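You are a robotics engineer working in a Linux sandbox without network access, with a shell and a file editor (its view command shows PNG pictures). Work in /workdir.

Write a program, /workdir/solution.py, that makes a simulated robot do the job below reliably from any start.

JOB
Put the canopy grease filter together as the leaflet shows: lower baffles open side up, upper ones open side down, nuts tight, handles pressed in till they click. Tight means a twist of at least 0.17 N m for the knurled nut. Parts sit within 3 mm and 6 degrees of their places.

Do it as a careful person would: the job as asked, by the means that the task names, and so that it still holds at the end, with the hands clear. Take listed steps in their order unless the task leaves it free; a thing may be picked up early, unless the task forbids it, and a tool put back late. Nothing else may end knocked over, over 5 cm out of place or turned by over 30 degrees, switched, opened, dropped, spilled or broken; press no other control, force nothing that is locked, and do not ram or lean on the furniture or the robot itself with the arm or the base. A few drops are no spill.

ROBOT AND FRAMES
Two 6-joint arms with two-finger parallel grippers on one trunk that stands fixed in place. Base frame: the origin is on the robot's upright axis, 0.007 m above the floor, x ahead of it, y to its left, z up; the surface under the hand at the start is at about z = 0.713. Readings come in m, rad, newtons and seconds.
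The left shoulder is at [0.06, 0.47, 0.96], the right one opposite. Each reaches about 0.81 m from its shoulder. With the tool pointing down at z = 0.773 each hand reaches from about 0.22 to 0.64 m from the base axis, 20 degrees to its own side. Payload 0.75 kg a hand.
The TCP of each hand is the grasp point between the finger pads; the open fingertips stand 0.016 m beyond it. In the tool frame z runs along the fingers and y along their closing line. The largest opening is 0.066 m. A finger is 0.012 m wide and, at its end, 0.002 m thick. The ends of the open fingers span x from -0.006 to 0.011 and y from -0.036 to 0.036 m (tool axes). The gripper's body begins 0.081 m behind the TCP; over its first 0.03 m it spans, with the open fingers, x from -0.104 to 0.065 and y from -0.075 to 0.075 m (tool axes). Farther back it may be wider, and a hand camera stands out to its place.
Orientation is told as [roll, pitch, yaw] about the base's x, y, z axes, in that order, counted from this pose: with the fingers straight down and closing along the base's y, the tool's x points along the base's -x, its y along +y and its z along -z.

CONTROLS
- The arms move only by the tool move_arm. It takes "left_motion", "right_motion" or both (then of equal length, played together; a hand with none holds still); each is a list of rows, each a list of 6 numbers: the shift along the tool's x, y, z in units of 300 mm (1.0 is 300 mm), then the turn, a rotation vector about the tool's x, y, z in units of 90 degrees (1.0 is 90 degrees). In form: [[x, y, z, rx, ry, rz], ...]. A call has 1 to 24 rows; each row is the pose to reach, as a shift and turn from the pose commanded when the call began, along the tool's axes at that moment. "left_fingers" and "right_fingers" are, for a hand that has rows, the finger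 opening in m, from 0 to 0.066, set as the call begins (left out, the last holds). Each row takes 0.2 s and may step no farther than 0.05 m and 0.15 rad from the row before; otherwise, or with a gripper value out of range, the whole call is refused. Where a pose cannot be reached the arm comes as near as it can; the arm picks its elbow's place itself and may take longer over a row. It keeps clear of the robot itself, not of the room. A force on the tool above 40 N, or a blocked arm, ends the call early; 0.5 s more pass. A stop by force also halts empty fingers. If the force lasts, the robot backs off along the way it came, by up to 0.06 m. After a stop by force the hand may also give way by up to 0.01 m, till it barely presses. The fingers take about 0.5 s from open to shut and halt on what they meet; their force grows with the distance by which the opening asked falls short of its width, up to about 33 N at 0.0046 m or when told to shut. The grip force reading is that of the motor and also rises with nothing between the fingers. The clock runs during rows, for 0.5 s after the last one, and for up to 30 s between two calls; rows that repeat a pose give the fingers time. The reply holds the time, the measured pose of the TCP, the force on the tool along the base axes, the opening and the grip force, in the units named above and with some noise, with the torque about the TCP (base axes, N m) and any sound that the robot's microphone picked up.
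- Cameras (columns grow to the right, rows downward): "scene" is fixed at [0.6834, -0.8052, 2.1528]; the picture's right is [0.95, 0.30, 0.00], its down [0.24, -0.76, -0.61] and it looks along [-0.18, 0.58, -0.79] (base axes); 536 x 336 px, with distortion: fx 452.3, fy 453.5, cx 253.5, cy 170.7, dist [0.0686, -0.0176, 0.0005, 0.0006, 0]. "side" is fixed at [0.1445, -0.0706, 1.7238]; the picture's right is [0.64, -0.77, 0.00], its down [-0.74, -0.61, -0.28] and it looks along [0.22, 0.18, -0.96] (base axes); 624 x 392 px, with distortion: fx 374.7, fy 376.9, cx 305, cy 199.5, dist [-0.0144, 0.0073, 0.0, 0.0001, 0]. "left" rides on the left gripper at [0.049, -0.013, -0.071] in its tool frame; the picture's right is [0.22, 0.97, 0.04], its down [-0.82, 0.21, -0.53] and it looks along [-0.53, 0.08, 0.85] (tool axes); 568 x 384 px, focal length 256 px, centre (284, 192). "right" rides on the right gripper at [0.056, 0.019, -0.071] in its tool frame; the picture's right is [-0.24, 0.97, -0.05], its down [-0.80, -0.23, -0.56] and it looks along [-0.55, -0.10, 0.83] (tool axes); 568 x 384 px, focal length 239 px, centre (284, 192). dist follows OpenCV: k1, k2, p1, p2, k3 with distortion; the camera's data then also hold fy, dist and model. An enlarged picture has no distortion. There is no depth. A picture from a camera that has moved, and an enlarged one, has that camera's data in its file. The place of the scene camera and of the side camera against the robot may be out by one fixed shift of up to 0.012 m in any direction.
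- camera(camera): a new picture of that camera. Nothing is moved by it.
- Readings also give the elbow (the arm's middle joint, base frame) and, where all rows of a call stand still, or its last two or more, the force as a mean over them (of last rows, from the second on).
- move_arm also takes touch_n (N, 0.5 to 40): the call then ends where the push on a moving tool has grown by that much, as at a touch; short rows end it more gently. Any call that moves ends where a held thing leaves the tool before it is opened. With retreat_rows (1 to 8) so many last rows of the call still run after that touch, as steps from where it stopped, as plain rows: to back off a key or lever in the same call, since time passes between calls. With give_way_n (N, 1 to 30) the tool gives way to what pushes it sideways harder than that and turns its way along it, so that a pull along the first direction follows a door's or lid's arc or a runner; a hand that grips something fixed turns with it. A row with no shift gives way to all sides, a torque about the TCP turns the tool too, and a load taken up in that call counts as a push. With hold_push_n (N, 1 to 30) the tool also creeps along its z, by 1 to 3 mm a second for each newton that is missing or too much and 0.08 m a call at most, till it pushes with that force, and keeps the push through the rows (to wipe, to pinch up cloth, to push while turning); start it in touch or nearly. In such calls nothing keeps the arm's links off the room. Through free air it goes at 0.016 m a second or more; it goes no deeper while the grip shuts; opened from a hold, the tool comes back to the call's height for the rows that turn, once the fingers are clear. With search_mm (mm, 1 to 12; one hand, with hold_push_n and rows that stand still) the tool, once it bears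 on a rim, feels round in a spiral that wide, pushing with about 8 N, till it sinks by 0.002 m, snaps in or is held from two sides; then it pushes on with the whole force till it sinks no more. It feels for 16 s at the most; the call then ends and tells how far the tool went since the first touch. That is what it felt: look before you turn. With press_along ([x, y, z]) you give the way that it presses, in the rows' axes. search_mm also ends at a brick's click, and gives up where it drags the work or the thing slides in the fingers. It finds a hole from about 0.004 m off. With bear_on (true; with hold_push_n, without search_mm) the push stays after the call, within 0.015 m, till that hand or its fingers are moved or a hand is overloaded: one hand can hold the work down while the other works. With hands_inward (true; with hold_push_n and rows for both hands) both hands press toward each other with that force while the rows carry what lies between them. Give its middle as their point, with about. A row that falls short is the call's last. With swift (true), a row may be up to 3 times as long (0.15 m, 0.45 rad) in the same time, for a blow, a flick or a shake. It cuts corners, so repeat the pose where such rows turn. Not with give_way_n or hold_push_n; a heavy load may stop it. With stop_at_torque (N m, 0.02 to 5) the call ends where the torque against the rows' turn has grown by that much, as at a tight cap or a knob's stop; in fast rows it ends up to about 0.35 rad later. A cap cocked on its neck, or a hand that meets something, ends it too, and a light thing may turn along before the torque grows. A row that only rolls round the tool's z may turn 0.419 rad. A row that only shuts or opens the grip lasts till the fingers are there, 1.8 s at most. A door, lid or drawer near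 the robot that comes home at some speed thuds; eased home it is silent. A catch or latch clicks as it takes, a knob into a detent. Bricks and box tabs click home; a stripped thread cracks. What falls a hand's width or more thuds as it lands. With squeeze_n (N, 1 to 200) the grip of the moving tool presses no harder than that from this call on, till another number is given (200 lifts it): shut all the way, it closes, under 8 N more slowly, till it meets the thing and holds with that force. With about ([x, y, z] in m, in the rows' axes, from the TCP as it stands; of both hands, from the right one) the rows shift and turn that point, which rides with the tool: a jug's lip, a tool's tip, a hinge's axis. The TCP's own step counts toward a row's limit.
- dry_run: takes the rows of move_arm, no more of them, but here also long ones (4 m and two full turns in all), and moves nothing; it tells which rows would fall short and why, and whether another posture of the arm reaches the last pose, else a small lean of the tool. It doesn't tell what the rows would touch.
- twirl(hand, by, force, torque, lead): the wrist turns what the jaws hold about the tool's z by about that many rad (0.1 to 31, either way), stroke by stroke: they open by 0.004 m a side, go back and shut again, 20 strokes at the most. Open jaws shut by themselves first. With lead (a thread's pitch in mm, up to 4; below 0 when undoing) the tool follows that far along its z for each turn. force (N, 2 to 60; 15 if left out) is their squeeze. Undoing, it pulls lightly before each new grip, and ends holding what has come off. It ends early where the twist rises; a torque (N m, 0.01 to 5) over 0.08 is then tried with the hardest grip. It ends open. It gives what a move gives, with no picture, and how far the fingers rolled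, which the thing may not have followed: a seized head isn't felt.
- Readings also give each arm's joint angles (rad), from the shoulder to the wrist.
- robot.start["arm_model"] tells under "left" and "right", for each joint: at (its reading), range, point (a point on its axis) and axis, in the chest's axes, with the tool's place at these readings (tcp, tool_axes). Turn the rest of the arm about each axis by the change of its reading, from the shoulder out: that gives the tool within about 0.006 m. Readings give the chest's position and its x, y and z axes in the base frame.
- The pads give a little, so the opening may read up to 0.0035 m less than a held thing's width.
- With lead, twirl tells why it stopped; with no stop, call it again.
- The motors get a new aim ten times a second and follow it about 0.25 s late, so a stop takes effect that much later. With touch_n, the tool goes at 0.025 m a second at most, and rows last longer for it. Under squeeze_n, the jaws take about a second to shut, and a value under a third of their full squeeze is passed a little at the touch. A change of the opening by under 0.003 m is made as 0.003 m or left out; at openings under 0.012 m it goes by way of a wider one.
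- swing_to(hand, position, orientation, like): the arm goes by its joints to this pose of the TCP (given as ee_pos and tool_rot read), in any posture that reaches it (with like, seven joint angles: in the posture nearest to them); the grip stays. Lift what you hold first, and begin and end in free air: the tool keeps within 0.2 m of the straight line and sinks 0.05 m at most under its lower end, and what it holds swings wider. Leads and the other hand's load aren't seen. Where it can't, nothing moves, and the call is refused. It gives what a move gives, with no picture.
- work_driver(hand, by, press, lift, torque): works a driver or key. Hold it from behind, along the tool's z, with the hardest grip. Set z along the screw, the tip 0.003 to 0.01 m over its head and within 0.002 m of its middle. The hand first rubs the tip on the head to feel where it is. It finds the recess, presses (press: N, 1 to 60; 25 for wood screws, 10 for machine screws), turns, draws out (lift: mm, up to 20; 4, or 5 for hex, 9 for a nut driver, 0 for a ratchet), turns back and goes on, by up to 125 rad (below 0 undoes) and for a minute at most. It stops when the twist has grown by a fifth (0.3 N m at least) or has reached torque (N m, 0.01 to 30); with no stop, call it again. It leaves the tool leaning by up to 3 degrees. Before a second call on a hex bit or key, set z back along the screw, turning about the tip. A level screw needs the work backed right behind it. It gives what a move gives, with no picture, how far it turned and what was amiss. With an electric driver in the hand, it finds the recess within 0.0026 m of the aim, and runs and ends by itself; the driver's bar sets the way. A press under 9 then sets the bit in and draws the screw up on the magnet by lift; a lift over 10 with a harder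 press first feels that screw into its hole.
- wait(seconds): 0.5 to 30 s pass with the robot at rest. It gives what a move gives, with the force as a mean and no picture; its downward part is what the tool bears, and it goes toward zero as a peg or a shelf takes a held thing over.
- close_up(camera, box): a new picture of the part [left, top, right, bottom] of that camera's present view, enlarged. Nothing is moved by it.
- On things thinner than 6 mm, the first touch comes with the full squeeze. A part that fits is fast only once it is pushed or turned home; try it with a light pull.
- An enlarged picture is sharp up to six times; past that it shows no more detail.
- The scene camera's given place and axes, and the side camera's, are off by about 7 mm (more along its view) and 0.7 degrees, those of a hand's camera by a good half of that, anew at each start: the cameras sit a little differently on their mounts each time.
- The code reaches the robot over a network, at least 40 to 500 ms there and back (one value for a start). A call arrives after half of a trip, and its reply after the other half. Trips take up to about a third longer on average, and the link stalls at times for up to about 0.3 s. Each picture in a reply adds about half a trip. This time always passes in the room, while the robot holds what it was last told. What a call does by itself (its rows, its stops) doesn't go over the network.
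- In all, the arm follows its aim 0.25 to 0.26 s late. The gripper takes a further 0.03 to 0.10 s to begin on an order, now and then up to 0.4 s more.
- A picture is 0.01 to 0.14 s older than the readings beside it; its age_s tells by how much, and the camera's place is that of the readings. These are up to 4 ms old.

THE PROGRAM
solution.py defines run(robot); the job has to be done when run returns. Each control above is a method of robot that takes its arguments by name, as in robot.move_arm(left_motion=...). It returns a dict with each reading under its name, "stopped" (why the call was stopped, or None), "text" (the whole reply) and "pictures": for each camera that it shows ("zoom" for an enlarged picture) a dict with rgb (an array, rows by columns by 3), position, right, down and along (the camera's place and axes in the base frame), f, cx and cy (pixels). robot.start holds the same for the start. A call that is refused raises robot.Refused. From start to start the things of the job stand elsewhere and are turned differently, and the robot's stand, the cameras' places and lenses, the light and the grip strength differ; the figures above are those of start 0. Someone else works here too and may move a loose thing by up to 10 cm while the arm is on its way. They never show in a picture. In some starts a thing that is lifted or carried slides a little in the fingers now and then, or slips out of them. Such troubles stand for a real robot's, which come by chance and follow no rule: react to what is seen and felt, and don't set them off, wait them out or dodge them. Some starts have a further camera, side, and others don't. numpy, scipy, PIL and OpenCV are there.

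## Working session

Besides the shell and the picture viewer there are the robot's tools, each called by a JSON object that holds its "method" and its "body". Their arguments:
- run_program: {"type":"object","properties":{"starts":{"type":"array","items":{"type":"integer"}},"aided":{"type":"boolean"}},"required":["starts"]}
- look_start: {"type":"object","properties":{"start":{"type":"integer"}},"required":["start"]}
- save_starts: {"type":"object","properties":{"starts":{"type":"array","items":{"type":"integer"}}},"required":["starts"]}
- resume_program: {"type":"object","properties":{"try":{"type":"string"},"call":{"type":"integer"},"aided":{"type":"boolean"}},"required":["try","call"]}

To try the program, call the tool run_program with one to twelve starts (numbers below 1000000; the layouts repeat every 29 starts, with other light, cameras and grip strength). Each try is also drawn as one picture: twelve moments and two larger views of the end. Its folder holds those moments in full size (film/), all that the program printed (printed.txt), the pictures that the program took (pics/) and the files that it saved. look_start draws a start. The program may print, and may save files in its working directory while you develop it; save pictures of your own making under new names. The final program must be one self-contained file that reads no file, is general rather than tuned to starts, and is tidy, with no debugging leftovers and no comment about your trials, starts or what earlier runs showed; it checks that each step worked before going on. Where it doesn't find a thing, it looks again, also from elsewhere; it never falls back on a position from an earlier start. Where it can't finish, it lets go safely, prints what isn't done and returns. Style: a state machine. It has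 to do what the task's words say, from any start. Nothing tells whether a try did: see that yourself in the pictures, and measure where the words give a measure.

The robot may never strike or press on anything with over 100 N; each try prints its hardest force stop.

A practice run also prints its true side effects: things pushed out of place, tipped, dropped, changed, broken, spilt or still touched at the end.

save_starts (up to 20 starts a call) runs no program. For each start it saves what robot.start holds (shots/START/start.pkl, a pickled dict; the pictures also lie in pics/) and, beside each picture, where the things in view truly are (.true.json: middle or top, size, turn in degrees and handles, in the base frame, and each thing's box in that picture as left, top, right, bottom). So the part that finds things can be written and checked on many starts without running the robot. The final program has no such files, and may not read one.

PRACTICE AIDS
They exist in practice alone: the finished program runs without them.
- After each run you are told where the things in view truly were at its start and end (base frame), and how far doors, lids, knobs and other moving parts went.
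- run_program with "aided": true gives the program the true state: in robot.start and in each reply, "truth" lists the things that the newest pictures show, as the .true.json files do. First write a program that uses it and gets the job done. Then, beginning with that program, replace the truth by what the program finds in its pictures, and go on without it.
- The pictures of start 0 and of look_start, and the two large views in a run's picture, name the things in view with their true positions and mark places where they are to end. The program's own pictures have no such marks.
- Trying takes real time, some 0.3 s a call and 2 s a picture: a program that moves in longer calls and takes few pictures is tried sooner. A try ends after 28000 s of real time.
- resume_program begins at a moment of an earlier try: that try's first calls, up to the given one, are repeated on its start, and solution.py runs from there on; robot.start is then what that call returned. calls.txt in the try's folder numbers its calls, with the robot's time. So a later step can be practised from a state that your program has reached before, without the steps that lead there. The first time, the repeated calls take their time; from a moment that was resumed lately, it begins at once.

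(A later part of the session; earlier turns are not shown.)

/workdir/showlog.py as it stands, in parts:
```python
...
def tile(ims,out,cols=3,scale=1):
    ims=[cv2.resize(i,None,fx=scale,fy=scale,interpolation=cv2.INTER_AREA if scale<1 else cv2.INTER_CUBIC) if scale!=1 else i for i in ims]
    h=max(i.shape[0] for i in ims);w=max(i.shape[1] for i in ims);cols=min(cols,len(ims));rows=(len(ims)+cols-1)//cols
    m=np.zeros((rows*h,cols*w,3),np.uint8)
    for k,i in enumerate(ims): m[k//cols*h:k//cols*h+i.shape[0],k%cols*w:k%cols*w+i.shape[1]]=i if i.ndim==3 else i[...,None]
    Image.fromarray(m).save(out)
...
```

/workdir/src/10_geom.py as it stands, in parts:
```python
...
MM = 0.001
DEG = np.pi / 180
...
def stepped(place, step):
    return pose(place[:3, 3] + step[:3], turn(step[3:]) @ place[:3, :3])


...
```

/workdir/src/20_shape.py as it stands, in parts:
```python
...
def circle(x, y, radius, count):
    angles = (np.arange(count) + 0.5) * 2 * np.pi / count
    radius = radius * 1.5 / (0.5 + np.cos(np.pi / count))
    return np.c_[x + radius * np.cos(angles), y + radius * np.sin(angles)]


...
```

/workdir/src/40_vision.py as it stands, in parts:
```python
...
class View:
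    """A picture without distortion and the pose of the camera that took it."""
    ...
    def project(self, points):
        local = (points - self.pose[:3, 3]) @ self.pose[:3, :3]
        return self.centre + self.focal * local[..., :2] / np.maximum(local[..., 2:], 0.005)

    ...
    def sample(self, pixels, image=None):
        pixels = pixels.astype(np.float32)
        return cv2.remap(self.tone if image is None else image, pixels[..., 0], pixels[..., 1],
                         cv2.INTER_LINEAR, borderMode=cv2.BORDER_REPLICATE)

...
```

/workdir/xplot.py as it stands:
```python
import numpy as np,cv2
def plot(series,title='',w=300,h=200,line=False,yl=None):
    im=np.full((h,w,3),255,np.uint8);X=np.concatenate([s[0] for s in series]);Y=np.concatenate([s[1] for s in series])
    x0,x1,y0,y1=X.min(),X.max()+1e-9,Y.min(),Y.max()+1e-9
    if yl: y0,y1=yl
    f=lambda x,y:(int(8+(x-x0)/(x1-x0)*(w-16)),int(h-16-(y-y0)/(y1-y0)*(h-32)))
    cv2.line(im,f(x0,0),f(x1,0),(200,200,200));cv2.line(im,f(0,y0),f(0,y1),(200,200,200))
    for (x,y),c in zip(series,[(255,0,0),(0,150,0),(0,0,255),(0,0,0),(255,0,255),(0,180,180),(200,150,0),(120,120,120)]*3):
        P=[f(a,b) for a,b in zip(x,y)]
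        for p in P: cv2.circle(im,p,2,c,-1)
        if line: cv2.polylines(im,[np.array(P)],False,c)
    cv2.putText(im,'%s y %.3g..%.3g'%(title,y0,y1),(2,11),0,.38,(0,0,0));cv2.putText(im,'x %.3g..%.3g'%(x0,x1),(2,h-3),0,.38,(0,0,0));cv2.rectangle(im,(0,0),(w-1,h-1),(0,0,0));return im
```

```bash
cd /workdir && cat xdims.py xkin.py xarm.py xv.py mkx.sh showlog.py; python3 -c "
import pickle;print(pickle.load(open('dims.pkl','rb')))"
```

```text
D=dict(fx=100,fy=141,ft=2,fh=32,ff=2,ox=73,oy=117,bx0=76,bx1=94,bw=16,bh=14,bb=2,pitch=48,sx=85,sy=125,sr=3,sh=52,cr=5.5,ch=18,
 bl=96,bwid=15,bhh=16,bt=1.2,
 cl=136,cw=9,ct=4,tw=16,th=18,tb=2,tww=9,sl=7,slh=20,shr=3.8,
 pl=137,pw=9,pt=6,pr=3.75,pr2=3.6,hp=35,
 nr=11,nh=12,nhr=3.1,
 hl=42,hw=7,h0=20,h1=30,hpw=6,hpy=7,pinr=3,pinl=6,hb=1.5,
 kl=50,kw=30,kh=10,ky=18,kr=4)
def build(kind,D):
    g=type('o',(),D);S=(-1,1)
    if kind=='frame':
        s=[]
        for a in S:
            s+=[box((a*g.fx,a*(g.fx-g.ft)),(-g.fy,g.fy),(0,g.fh)),box((-g.fx,g.fx),(a*g.fy,a*(g.fy-g.ft)),(0,g.fh)),
                box((a*g.ox,a*g.fx),(-g.fy,g.fy),(0,g.ff)),box((-g.fx,g.fx),(a*g.oy,a*g.fy),(0,g.ff))]
            s+=[Prism(tooth((k-2.5)*g.pitch,g.bw,g.ff,g.bh,g.bb),*sorted((a*g.bx0,a*g.bx1)),axis=0) for k in range(6)]
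            for b in S: s+=[cylinder(a*g.sx,b*g.sy,g.cr,(g.ff,g.ch)),cylinder(a*g.sx,b*g.sy,g.sr,(g.ch,g.sh))]
        return Shape(s)
    if kind=='baffle':
        return Shape([box((-g.bl,g.bl),(-g.bwid,g.bwid),(0,g.bt))]+[box((-g.bl,g.bl),(a*g.bwid,a*(g.bwid-g.bt)),(0,g.bhh)) for a in S])
    if kind=='comb':
        s=[box((-g.cl,g.cl),(-g.cw,g.cw),(0,g.ct))]+[Prism(tooth((k-2)*g.pitch,g.tw,g.ct,g.th,g.tb)[::-1,::-1],-g.tww,g.tww,axis=1) for k in range(5)]
        s+=[cylinder(a*g.sy,0,g.sl,(g.ct,g.slh),16) for a in S]
        return Shape(s,[hole(a*g.sy,0,g.shr,g.slh) for a in S])
    if kind=='strip':
        return Shape([box((-g.pl,g.pl),(-g.pw,g.pw),(0,g.pt))],[hole(a*x,0,r,g.pt) for a in S for x,r in ((g.sy,g.pr),(g.hp,g.pr2))])
    if kind=='nut':
        return Shape([cylinder(0,0,g.nr,(0,g.nh),24)],[hole(0,0,g.nhr,g.nh)],0.8*MM)
    if kind=='handle':
        s=[box((-g.hl,g.hl),(-g.hw,g.hw),(g.h0,g.h1))]
        for a in S: s+=[box((a*g.hp-g.hpw,a*g.hp+g.hpw),(-g.hpy,g.hpy),(0,g.h0)),cylinder(a*g.hp,0,g.pinr,(-g.pinl,0))]
        return Shape(s)
    if kind=='block':
        return Shape([box((-g.kl,g.kl),(-g.kw,g.kw),(0,g.kh))],[hole(a*g.hp,b*g.ky,g.kr,g.kh) for a in S for b in S])
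L1=np.hypot(.3,.06);A1=np.arctan2(.06,.3);L2=0.3;L3=0.1997
TOOL=np.array([[0,0,1.],[0,1,0],[-1,0,0]])
def rot(ax,a):
    import cv2
    r=lambda i,t:cv2.Rodrigues(np.eye(3)[i]*t)[0]
    return r("xyz".index(ax),a) if len(ax)==1 else r(0,a[0])@r(1,a[1])@r(0,a[2])
def fk(n,q):
    s=-1 if n=='left' else 1;S=np.array([.06,-.47*s,.96])
    Rz=rot('z',s*q[0]);E=S+Rz@np.array([np.sin(q[1]+A1),0,np.cos(q[1]+A1)])*L1
    Rf=Rz@rot('y',q[1]+q[2]-np.pi/2);W=E+Rf[:,0]*L2
    R=Rf@rot('XYX',[s*q[3],q[4],s*q[5]])@TOOL
    return W+L3*R[:,2],R
def ik(n,p,R):
    s=-1 if n=='left' else 1;S=np.array([.06,-.47*s,.96])
    W=np.asarray(p)-L3*R[:,2]-S;az=np.arctan2(W[1],W[0]);d=np.linalg.norm(W)
    if d>L1+L2-0.0001: return None
    up=np.arctan2(np.hypot(W[0],W[1]),W[2])-np.arccos((L1*L1+d*d-L2*L2)/(2*L1*d))
    bend=np.pi-np.arccos((L1*L1+L2*L2-d*d)/(2*L1*L2))
    q2=up-A1;q3=bend+A1
    M=(rot('z',az)@rot('y',q2+q3-np.pi/2)).T@R@TOOL.T
    a,b,c=Rot.from_matrix(M).as_euler('XYX')
    return np.array([s*az,q2,q3,s*a,b,s*c])
J6=[0,1,3,4,5,6]
import pickle,time
Rot=Rotation
R0=np.diag([-1.,1,-1])
def rpy(r,p,y): return Rot.from_euler('xyz',[r,p,y]).as_matrix()@R0
LOG=[];MOVES=[]
class XArm:
    def __init__(s,robot,name):
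        s.robot=robot;s.n=name;s.read(robot.start);s.aim=s.T.copy();s.mount=inv(s.T)@camera_pose(robot.start['pictures'][name]);s.tag=''
    def read(s,r):
        s.r=r;s.T=pose(r[s.n+'_ee_pos'],rpy(*r[s.n+'_tool_rot']));s.q=np.array(r[s.n+'_joint angles'])[J6];s.w=r[s.n+'_grip_width'];s.F=np.array(r[s.n+'_ft_force']);s.M=np.array(r[s.n+'_wrist_torque'])
    def ik(s,T): return ik(s.n,T[:3,3],T[:3,:3])
    def fk(s,q): return pose(*fk(s.n,q))
    def send(s,poses,fingers=None,**kw):
        for i in range(0,len(poses),24):
            rows=[[float(x) for x in np.r_[d[:3,3]/.3,turn_vector(d[:3,:3])/(np.pi/2)]] for T in poses[i:i+24] for d in [inv(s.aim)@T]]
            a={s.n+'_motion':rows}
            if fingers is not None:a[s.n+'_fingers']=fingers
            q0=s.q;r=s.robot.move_arm(**a,**kw);s.read(r);s.aim=poses[i:i+24][-1]
            MOVES.append(dict(arm=s.n,tag=s.tag,q0=q0,q=s.q,qc=s.ik(s.aim),T=s.T,aim=s.aim,F=s.F,M=s.M,text=r['text'],stopped=r['stopped']))
            if r['stopped']: print('STOP',r['stopped'])
        return r
    def go(s,T=None,hold=1,step=.04,**kw):
        T=s.aim if T is None else T
        a,b=s.ik(s.aim),s.ik(T);n=int(max(1,np.ceil(norm(T[:3,3]-s.aim[:3,3])/step)))
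        while True:
            P=[s.aim]+[pose(s.aim[:3,3]+(T[:3,3]-s.aim[:3,3])*k/n,s.fk(a+(b-a)*k/n)[:3,:3]) for k in range(1,n+1)]
            P=[p if s.ik(p) is not None else s.fk(a+(b-a)*k/n) for k,p in enumerate(P)]
            if max(norm(step_between(u,v)[3:]) for u,v in zip(P,P[1:]))<.145 and max(norm(u[:3,3]-v[:3,3]) for u,v in zip(P,P[1:]))<.049: break
            n+=1
        return s.send(P[1:]+[T]*hold,**kw)
    def lean(s,p,yaw,tilt):
        az=np.arctan2(p[1]-(0.47 if s.n=='left' else -0.47),p[0]-0.06)
        return pose(p,turn(-tilt*np.array([-np.sin(az),np.cos(az),0]))@rpy(0,0,yaw))
    def ok(s,T):
        q=s.ik(T);return not(q is None or q[2]<0.6 or abs(q[5])>2.9 or abs(q[3])>1.2 or q[4]>2.0 or q[4]<.3 or q[1]>1.2)
    def reach(s,p,yaw):
        for t in np.arange(0,.9,.03):
            if s.ok(s.lean(p,yaw,t)): return s.lean(p,yaw,t)
    def shot(s,tag,box=(0,0,568,384),cam=None):
        c=s.robot.close_up(camera=cam or s.n,box=[int(b) for b in box])['pictures']['zoom']
        LOG.append(dict(tag=tag,cam=cam or s.n,pic=c,q=s.q,T=s.T,p=s.T[:3,3],w=s.w,aim=s.aim,F=s.F,mount=s.mount));return c
    def zoom(s,tag,P,k,cam=None):
        v=View(s.robot.start['pictures'][cam or s.n],None if cam else s.T@s.mount)
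        u=np.clip(v.project(np.array(P)),v.size/k/2,v.size-v.size/k/2)
        return s.shot(tag,[*(u-v.size/k/2),*(u+v.size/k/2)],cam)
def findframe(robot,L):
    c=L.zoom('scene',[.42,.18,.72],2,'scene');best=None
    for x in (.39,.43,.47):
      for a in (-12,-4,4):
        fr=Body('frame',pose([x,.18,.713],rot_z(a*DEG)));r=locate([View(c)],[fr],Unknown(fr,spread([20,30,8],[.5,.5,4])))
        if best is None or r[0]>best[0]: best=r[0],fr
    print('frame',best[0],best[1].pose[:3,3],heading(best[1].pose));return best[1]
def brief(r,n='left'): return [l.replace(n+'_','') for l in r['text'].split('\n') if not l.startswith(('right' if n=='left' else 'left','chest',n+'_elbow',n+' joints',n+'_joint',n+'_tool'))]
def run(robot):
  try: main(robot)
  except Exception as e:
    import traceback;print(traceback.format_exc()[-500:])
  pickle.dump(LOG,open('log.pkl','wb'));pickle.dump(MOVES,open('moves.pkl','wb'))
import os
os.environ['OPENBLAS_NUM_THREADS']='1'
import pickle,time,sys
for f in ('src/10_geom.py','src/20_shape.py','src/40_vision.py','xdims.py'): exec(open(f).read())
from showlog import tile
np.set_printoptions(precision=2,suppress=True,linewidth=200)
if os.path.exists('dims.pkl'): D.update(pickle.load(open('dims.pkl','rb')))
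SHAPES={k:build(k,D) for k in 'frame baffle comb strip nut handle block'.split()}
def draw(view,bodies,text='',s=1):
    im=cv2.resize(view.rgb,None,fx=s,fy=s,interpolation=cv2.INTER_CUBIC)
    fr=cv2.resize(view.free,None,fx=s,fy=s,interpolation=cv2.INTER_NEAREST)
    im[(fr==0)]=im[fr==0]//2+np.array([0,0,60],np.uint8)
    for b in bodies:
        o=Outline(view,b,bodies,3.0)
        for p,g in zip(o.pixels,o.support()):
            x,y=((p+.5)*s).astype(int);im[y:y+1,x:x+1]=(0,255,0) if g>.5 else (255,0,0)
    cv2.putText(im,text,(3,15),0,0.5,(255,255,0),1);return im
def darkmask(v):
    g=cv2.GaussianBlur(v.rgb.max(2),(0,0),1.5)<62
    n,l=cv2.connectedComponents(g.astype(np.uint8));ids=np.unique(l[-1]);m=np.isin(l,ids[ids>0])
    v.free=1-cv2.dilate(m.astype(np.uint8),np.ones((9,9),np.uint8))
(echo "import os; os.environ['OPENBLAS_NUM_THREADS']='1'"; cat src/10_geom.py src/20_shape.py src/40_vision.py xdims.py; python3 -c "
import pickle;print('D.update(',{k:round(float(v),2) for k,v in pickle.load(open('dims.pkl','rb')).items()},')')"; echo "SHAPES={k:build(k,D) for k in 'frame baffle comb strip nut handle block'.split()}"; cat xkin.py xarm.py $1) > solution.py
import sys,pickle,numpy as np,cv2
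from PIL import Image
def tile(ims,out,cols=3,scale=1):
    ims=[cv2.resize(i,None,fx=scale,fy=scale,interpolation=cv2.INTER_AREA if scale<1 else cv2.INTER_CUBIC) if scale!=1 else i for i in ims]
    h=max(i.shape[0] for i in ims);w=max(i.shape[1] for i in ims);cols=min(cols,len(ims));rows=(len(ims)+cols-1)//cols
    m=np.zeros((rows*h,cols*w,3),np.uint8)
    for k,i in enumerate(ims): m[k//cols*h:k//cols*h+i.shape[0],k%cols*w:k%cols*w+i.shape[1]]=i if i.ndim==3 else i[...,None]
    Image.fromarray(m).save(out)
if __name__=='__main__':
    L=pickle.load(open(sys.argv[1],'rb'));ims=[]
    for k in eval(sys.argv[2]):
        i=L[k]['pic']['rgb'].copy();cv2.putText(i,'%d %s'%(k,L[k]['tag']),(3,15),0,0.5,(255,0,0),1);ims.append(i)
    tile(ims,'tmp/a.png',int(sys.argv[3]),float(sys.argv[4]))
{'fx': 100, 'fy': 142, 'ft': 3, 'fh': 27.7, 'ff': 2, 'ox': 73, 'oy': 118, 'bx0': 76, 'bx1': 94, 'bw': 16.4, 'bh': 15.2, 'bb': 2, 'pitch': 48, 'sx': 85, 'sy': 125, 'sr': 2.85, 'sh': 49.3, 'cr': 6.1, 'ch': 16, 'bl': 96.2, 'bwid': 15, 'bhh': 13.5, 'bt': 1, 'cl': 137, 'cw': 9, 'ct': 4, 'tw': 16.4, 'th': 17.3, 'tb': 2, 'tww': 9, 'sl': 7.6, 'slh': 17.8, 'shr': 4.1, 'pl': 137, 'pw': 9, 'pt': 6, 'pr': 3.65, 'pr2': 3.5, 'hp': 35, 'nr': 11, 'nh': 11.3, 'nhr': 3.1, 'hl': 41, 'hw': 5, 'h0': 17, 'h1': 26, 'hpw': 5.6, 'hpy': 5.3, 'pinr': 2.9, 'pinl': 6, 'hb': 1.5, 'kl': 50, 'kw': 30, 'kh': 9, 'ky': 18, 'kr': 4}
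```

View /workdir/start0/pics/000_scene.png

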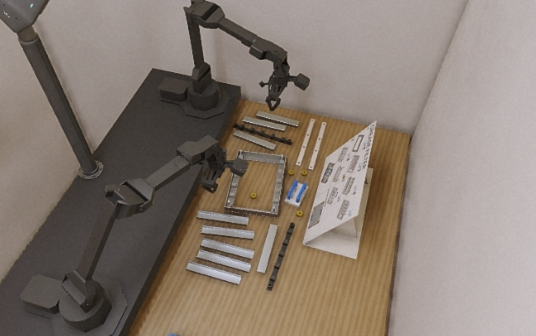

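View /workdir/start0/pics/000_side.png

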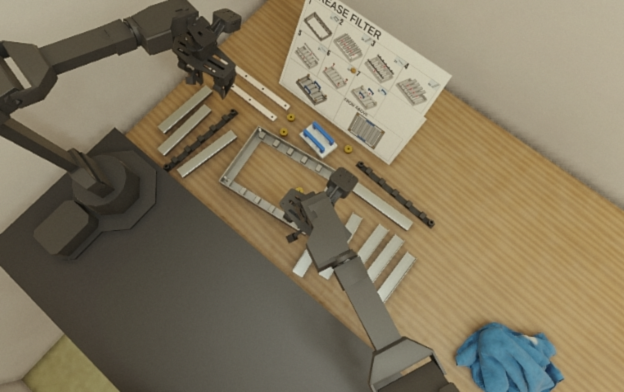

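```bash
cd /workdir && ls start0 start0/pics tmp runs | head -120; cat t6.py; cat t9.py; cat e2.py
```

```text
runs:
001_start0
003_start0
005_start3
006_start1
006_start30
006_start59
007_start119
007_start148
007_start177
007_start206
007_start3
007_start32
007_start61
007_start90
008_start1
008_start10
008_start13
008_start3
008_start7
008_start9
009_start10
009_start5

start0:
pics

start0/pics:
000_left.json
000_left.png
000_right.json
000_right.png
000_scene.json
000_scene.png
000_side.json
000_side.png

tmp:
a.png
b.png
bundle.pkl
cal.pkl
cal2.pkl
o0.png
o1.png
o10.png
o11.png
o12.png
o13.png
o14.png
o15.png
o16.png
o17.png
o18.png
o19.png
o2.png
o29.png
o290005.png
o3.png
o30.png
o31.png
o32.png
o33.png
o34.png
o35.png
o36.png
o37.png
o38.png
o4.png
o5.png
o58.png
o580006.png
o59.png
o6.png
o60.png
o63.png
o64.png
o7.png
o8.png
o87.png
o88.png
o9.png
o92.png
src=open('t4.py').read();exec(src[:src.index('for mode')])
from xplot import plot
ims=[];n='left';ALL={}
for s in (1,3,7,10,13):
    L=pickle.load(open(f'runs/008_start{s}/log.pkl','rb'));F=L[0]['frame'];F=pose([*F[:2,3],.713],rot_z(heading(F)));fr=Body('frame',F);rs=[]
    for k,l in enumerate(L):
        if l['tag'][0] not in 'rj': continue
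        v=View(l['pic']);darkmask(v);c0=v.pose;u=Unknown(v,spread(10,3),l['p']);r=locate([v],[fr],u)
        if r[0]>.55 and r[1]>400: rs.append(dict(q=ik(n,l['T'][:3,3],l['T'][:3,:3]),T=l['T'],C0=c0,C=v.pose,sc=r,tag=l['tag'],mount=l['mount'],cov=u.covariance,piv=u.pivot))
    for r in rs:
        r['T']=r['C0']@inv(r['mount']);r['q']=ik(n,r['T'][:3,3],r['T'][:3,:3])
    G=np.array([grav(n,r['q']) for r in rs]);ALL[s]=(F,rs)
    def true(x,r):
        M=stepped(r['mount'],x[6:12]);W=stepped(F,x[:6])@inv(F);return W@r['C']@inv(M)
    def f(x):
        e=[step_between(pose(*fk(n,r['q']+x[12:18]-x[18:24]*g)),true(x,r))*SC*[1,1,1,3,3,3] for r,g in zip(rs,G)]
        return np.r_[np.ravel(e),x[:6]/[.02,.02,.02,1e-5,1e-5,.1],x[6:9]/.004,x[9:12]/.007,x[12:18]/.05,x[18:]/.01,x[12]*1e3]
    o=least_squares(f,np.zeros(24),loss='soft_l1');e=f(o.x)[:6*len(rs)].reshape(-1,6)/[1,1,1,3,3,3]
    print(s,len(rs),'res',np.median(np.abs(e),0)*1.5,'W',(o.x[:6]*SC)[[0,1,2,5]],'M',o.x[6:12]*SC,'off',o.x[13:18]*57.3,o.x[19:]*57.3)
    dq=np.array([ik(n,T[:3,3],T[:3,:3])-r['q'] for r in rs for T in [true(o.x,r)]])*57.3;Q=np.array([r['q'] for r in rs]);m=np.array([r['tag']=='rand' for r in rs])
    for j in range(6): X=G[:,j] if j else Q[:,0];ims.append(plot([(X[m],dq[m,j]),(X[~m],dq[~m,j])],f'{s} q{j+1}'))
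Ms=[pickle.load(open(f'runs/008_start{s}/moves.pkl','rb')) for s in (1,3,7,10,13)]
for j in range(6): ims.append(plot([(np.array([m['qc'][j] for m in M if m['tag']=='j%d'%j])-[m['qc'][j] for m in M if m['tag']=='j%d'%j][-1],np.array([m['q'][j]-m['qc'][j] for m in M if m['tag']=='j%d'%j])) for M in Ms],'err q%d'%(j+1),line=True))
for j in range(6): ims.append(plot([(np.array([np.clip(m['qc'][j]-m['q0'][j],-.3,.3) for m in M if m['tag']=='rand']),np.array([m['q'][j]-m['qc'][j] for m in M if m['tag']=='rand'])) for M in Ms],'err vs move q%d'%(j+1)))
def jac(n,q): T=pose(*fk(n,q));return np.array([step_between(T,pose(*fk(n,q+1e-5*e)))*1e5 for e in np.eye(6)]).T
for j in range(6): ims.append(plot([(np.array([(jac(n,m['q']).T@np.r_[m['F'],m['M']])[j] for m in M if m['arm']==n]),np.array([m['q'][j]-m['qc'][j] for m in M if m['arm']==n])) for M in Ms],'err vs tau q%d'%(j+1)))
pickle.dump(ALL,open('tmp/cal2.pkl','wb'))
tile(ims,'tmp/a.png',6)
from xv import *
D.update(fx=100,fy=142,ft=3,fh=27.7,ff=2,ox=73,oy=118,bx0=76,bx1=94,bw=16.4,bh=15.2,bb=2,sx=85,sy=125,sr=2.85,sh=49.3,cr=6.1,ch=16,bl=96.2,bwid=15,bhh=13.5,bt=1,cl=137,cw=9,ct=4,tw=16.4,th=17.3,tb=2,tww=9,sl=7.6,slh=17.8,shr=4.1,pl=137,pw=9,pt=6,pr=3.65,pr2=3.5,hp=35,nr=11,nh=11.3,nhr=3.1,hl=41,hw=5,h0=17,h1=26,hpw=5.6,hpy=5.3,pinr=2.9,pinl=6,kl=50,kw=30,kh=9,ky=18,kr=4)
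pickle.dump(D,open('dims.pkl','wb'))
ims=[]
for s,M in ((3,[.44,.89,.09,.09,-.19,0]),(10,[7.39,-3.15,-4.4,0,.52,0])):
    L=[l for l in pickle.load(open(f'runs/008_start{s}/log.pkl','rb')) if l['tag']=='fing']
    print([l['w'] for l in L[::2]],L[0]['mount'][:3,3])
    for k in (0,1,4):
        v=View(L[k]['pic'],stepped(L[k]['mount'],np.array(M)*[MM,MM,MM,DEG,DEG,DEG]));im=(255*(v.rgb/255.)**.5).astype(np.uint8)
        for sg in (-1,1):
            for x in range(-40,41,10):
                for z in range(-64,17,10):
                    p=v.project(np.array([x*MM,sg*L[k]['w']/2,z*MM]));cv2.circle(im,tuple(np.round(p).astype(int).tolist()),1,(255,0,0) if x else (0,255,0),-1)
        ims.append(im)
tile(ims,'tmp/a.png',3)
def main(robot):
    L=XArm(robot,'left');R=XArm(robot,'right');rng=np.random.default_rng(0)
    R.go(pose([0.3,-0.5,0.98],rpy(0,0,0)));L.go(pose([0.33,0.47,1.05],rpy(0,0,0)))
    fr=findframe(robot,L);c=fr.pose[:3,3].copy();c[2]=.72;LOG[0]['frame']=fr.pose
    T0=pose(c+[-.06,0.05,.13],rpy(0,0,-1.57));L.go(T0,hold=2);q0=L.ik(T0)
    L.go(L.fk(q0-.04));L.go(L.fk(q0));L.tag='up'
    for k in range(30): L.go(L.fk(q0+.0007*k),hold=0)
    L.tag='down'
    for k in range(30): L.go(L.fk(q0+.021-.002*k),hold=0)
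    L.tag='rest'
    for k in range(5): L.go(hold=0)
    L.tag='touch';L.go(T0,hold=2);v=View(L.shot('f'));print(locate([v],[fr],Unknown(fr,spread(12,3))),fr.pose[:3,3])
    T0=pose(apply(fr.pose,[0,.09,.06]),rpy(0,0,-1.57+heading(fr.pose)));L.go(raised(T0,.05),fingers=0.02);L.go(T0)
    for tn in (2,5):
        r=L.go(raised(T0,-.07),step=.005,hold=0,touch_n=tn);print(brief(r));L.shot('touch')
        L.aim=L.T;L.go(hold=2);print(L.T[:3,3],L.F);L.go(raised(L.aim,.03));print(step_between(L.aim,L.T).round(4),L.F);L.go(raised(L.aim,.03));L.go(T0);print(step_between(L.aim,L.T).round(4),L.F)
    L.go(raised(T0,.05))
    T0=pose(apply(fr.pose,[0,.1415,.035]),rpy(0,0,heading(fr.pose)));L.go(raised(T0,.06),fingers=0.025);L.go(T0,step=.01)
    print(brief(L.go(fingers=0,hold=3)));L.shot('grip')
    print(brief(L.go(shifted(T0,[0,0,.05]),step=.005)));L.zoom('s',c,3,'scene');L.shot('grip')
    print(brief(L.go(shifted(T0,[-.07,0,.05]),step=.005)));L.zoom('s',c,3,'scene')
    L.go(shifted(T0,[-.07,0,0]),step=.005);L.go(fingers=.02,hold=2);L.go(raised(L.aim,.1));L.zoom('s',c,3,'scene')
```

```bash
cd /workdir && cat > t10.py <<'E'
from xv import *
ims=[]
for s in (3,13):
    L=[l for l in pickle.load(open(f'runs/008_start{s}/log.pkl','rb')) if l['tag']=='fing']
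    print([(l['w'],l['pic']['f']) for l in L],L[0]['mount'])
    for k in (0,2,4,5,8,9):
        ims.append((255*(L[k]['pic']['rgb']/255.)**.6).astype(np.uint8))
tile(ims,'tmp/a.png',3)
L=pickle.load(open('runs/006_start1/log.pkl','rb'));print([(k,l['tag']) for k,l in enumerate(L)])
E
python3 t10.py
```

```text
[(0.0659, 243.1), (0.0659, 605.7), (0.0451, 243.1), (0.0451, 605.7), (0.025, 243.1), (0.025, 605.7), (0.0099, 243.1), (0.0099, 605.7), (0.0, 243.1), (0.0, 605.7)] [[ 0.23 -0.76 -0.61  0.05]
 [ 0.97  0.17  0.15 -0.02]
 [-0.01 -0.63  0.78 -0.07]
 [ 0.    0.    0.    1.  ]]
[(0.0659, 235.8), (0.0659, 587.5), (0.0449, 235.8), (0.0449, 587.5), (0.025, 235.8), (0.025, 587.5), (0.0101, 235.8), (0.0101, 587.5), (0.0, 235.8), (0.0, 587.5)] [[ 0.25 -0.81 -0.52  0.06]
 [ 0.97  0.23  0.11 -0.01]
 [ 0.03 -0.53  0.84 -0.07]
 [ 0.    0.    0.    1.  ]]
[(0, 'fixed'), (1, 'fixed'), (2, 'fixed'), (3, 'fixed'), (4, 'fixed'), (5, 'fixed'), (6, 'fixed'), (7, 'fixed'), (8, 'fixed'), (9, 'fixed'), (10, 'fixed'), (11, 'fixed'), (12, 'baf'), (13, 'baf'), (14, 'comb'), (15, 'comb'), (16, 'comb'), (17, 'comb'), (18, 'comb'), (19, 'comb'), (20, 'hand'), (21, 'hand'), (22, 'nut'), (23, 'nut'), (24, 'block'), (25, 'block'), (26, 'stud'), (27, 'stud'), (28, 'stud'), (29, 'stud')]
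```

View /workdir/tmp/a.png

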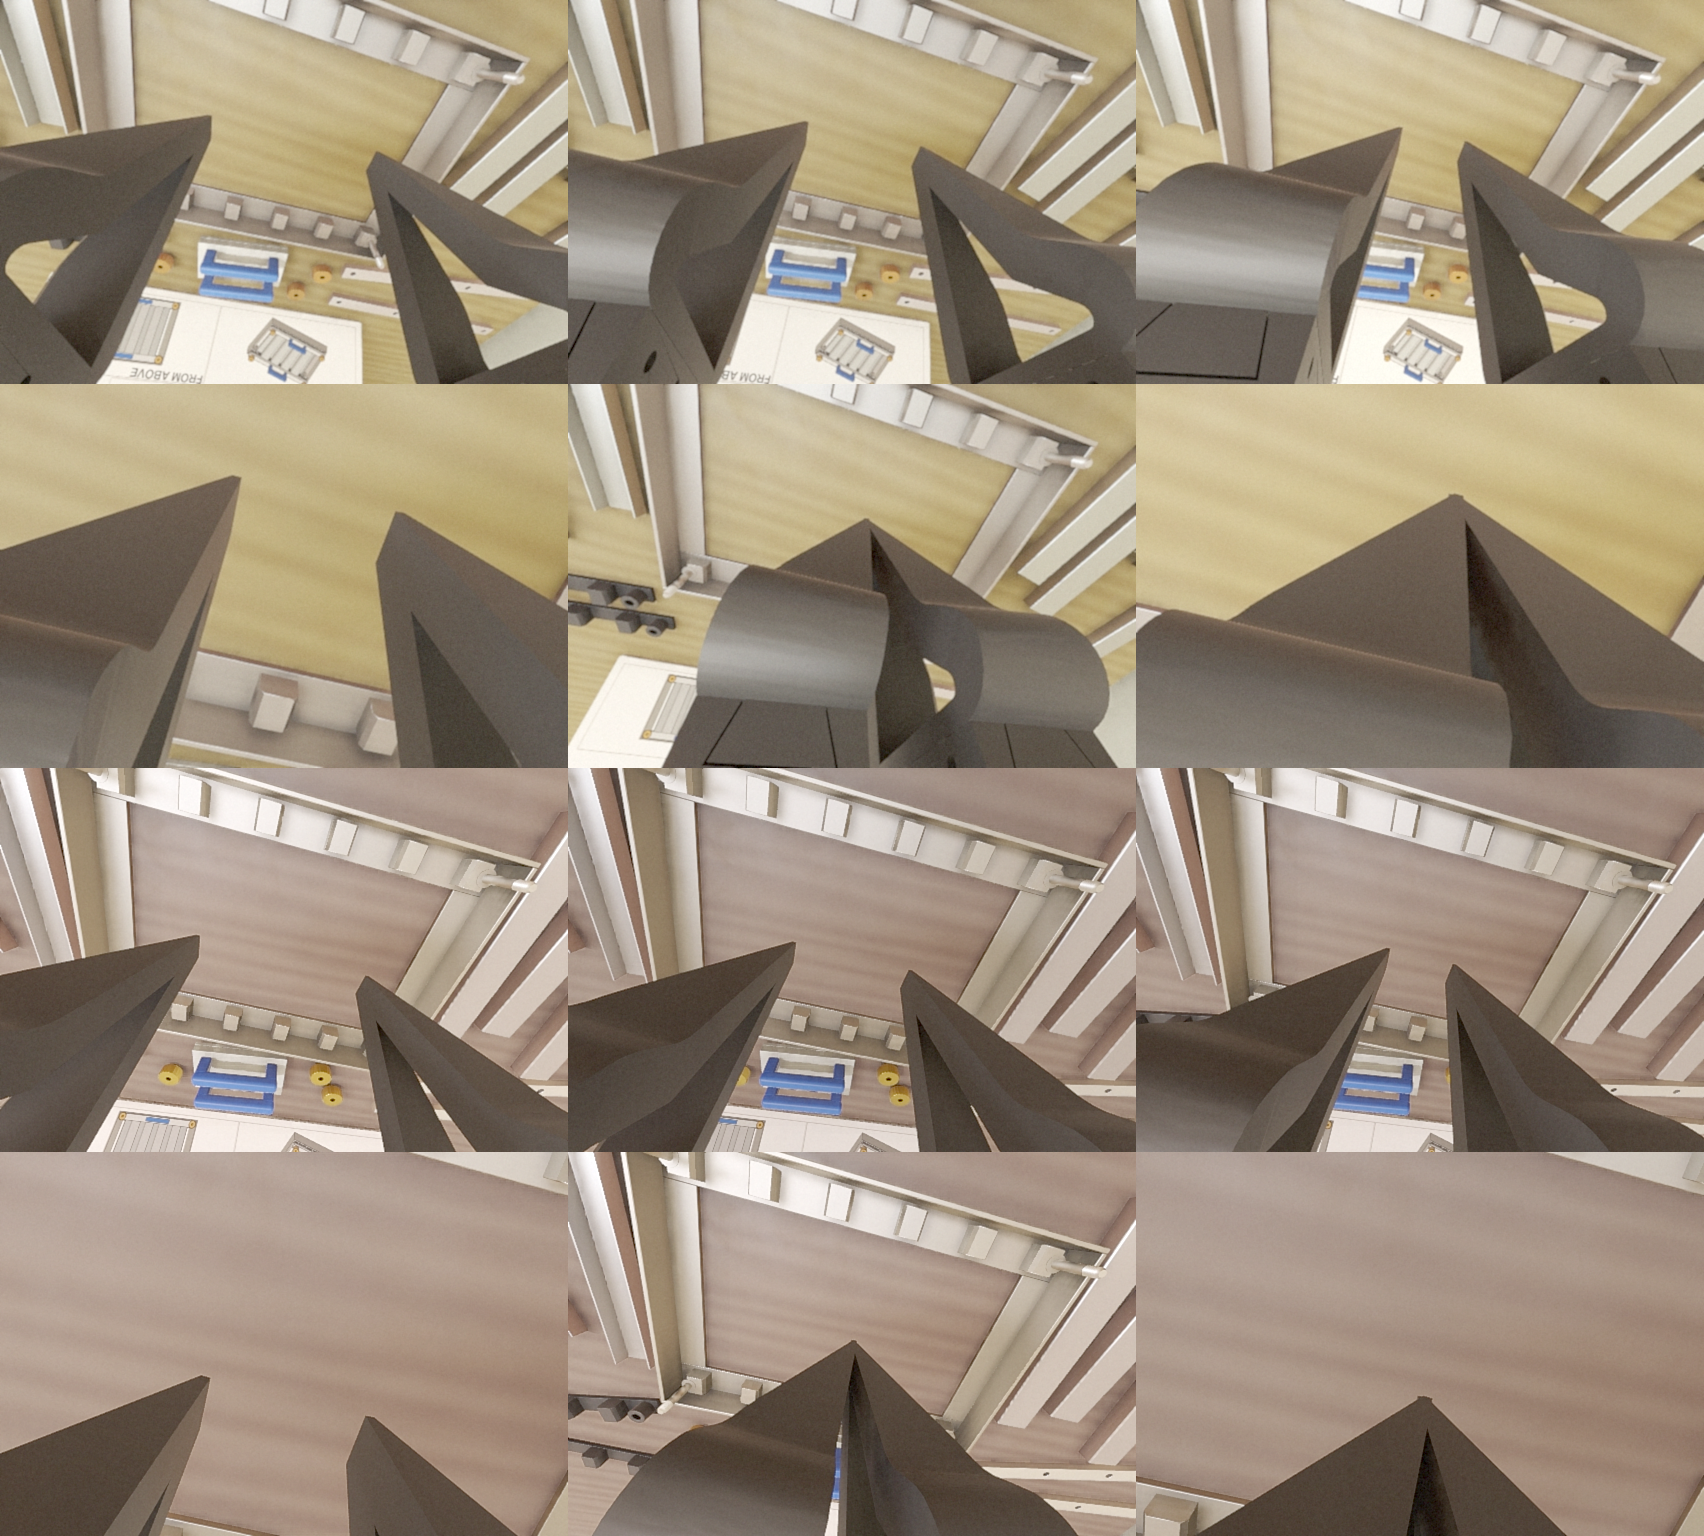

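```bash
cd /workdir && cat > t10.py <<'E'
from xv import *
ims=[]
MS={1:[4.55,.89,2.03,.05,-.42,0], 3:[.44,.89,.09,.09,-.19,0], 7:[-1.9,-1.45,4.13,-.23,-.26,0], 10:[7.39,-3.15,-4.4,0,.52,0], 13:[-4.71,-.08,9.04,-.22,.36,0]}
for s in (3,1):
    L=[l for l in pickle.load(open(f'runs/008_start{s}/log.pkl','rb')) if l['tag']=='fing']
    for k,sg in ((0,1),(0,-1),(4,1)):
        v=View(L[k]['pic'],stepped(L[k]['mount'],np.array(MS[s])*[MM,MM,MM,DEG,DEG,DEG]));im=(255*(v.rgb/255.)**.45).astype(np.uint8)
        X,Z=np.meshgrid(np.arange(-30,50,1/7),np.arange(-70,25,1/7))
        o=v.sample(v.project(np.stack([X*MM,X*0+sg*L[k]['w']/2,Z*MM],-1)),im)
        for x in range(-30,50,10):
            cv2.putText(o,str(x),((x+30)*7,12),0,.4,(255,0,0))
            for z in range(-70,25,10): cv2.circle(o,((x+30)*7,(z+70)*7),1,(255,0,0),-1);cv2.putText(o,str(z),(0,(z+70)*7),0,.4,(255,0,0))
        ims.append(o)
tile(ims,'tmp/a.png',3)
print(cv2.__version__,hasattr(cv2,'createLineSegmentDetector'))
E
python3 t10.py
```

```text
4.12.0 True
```

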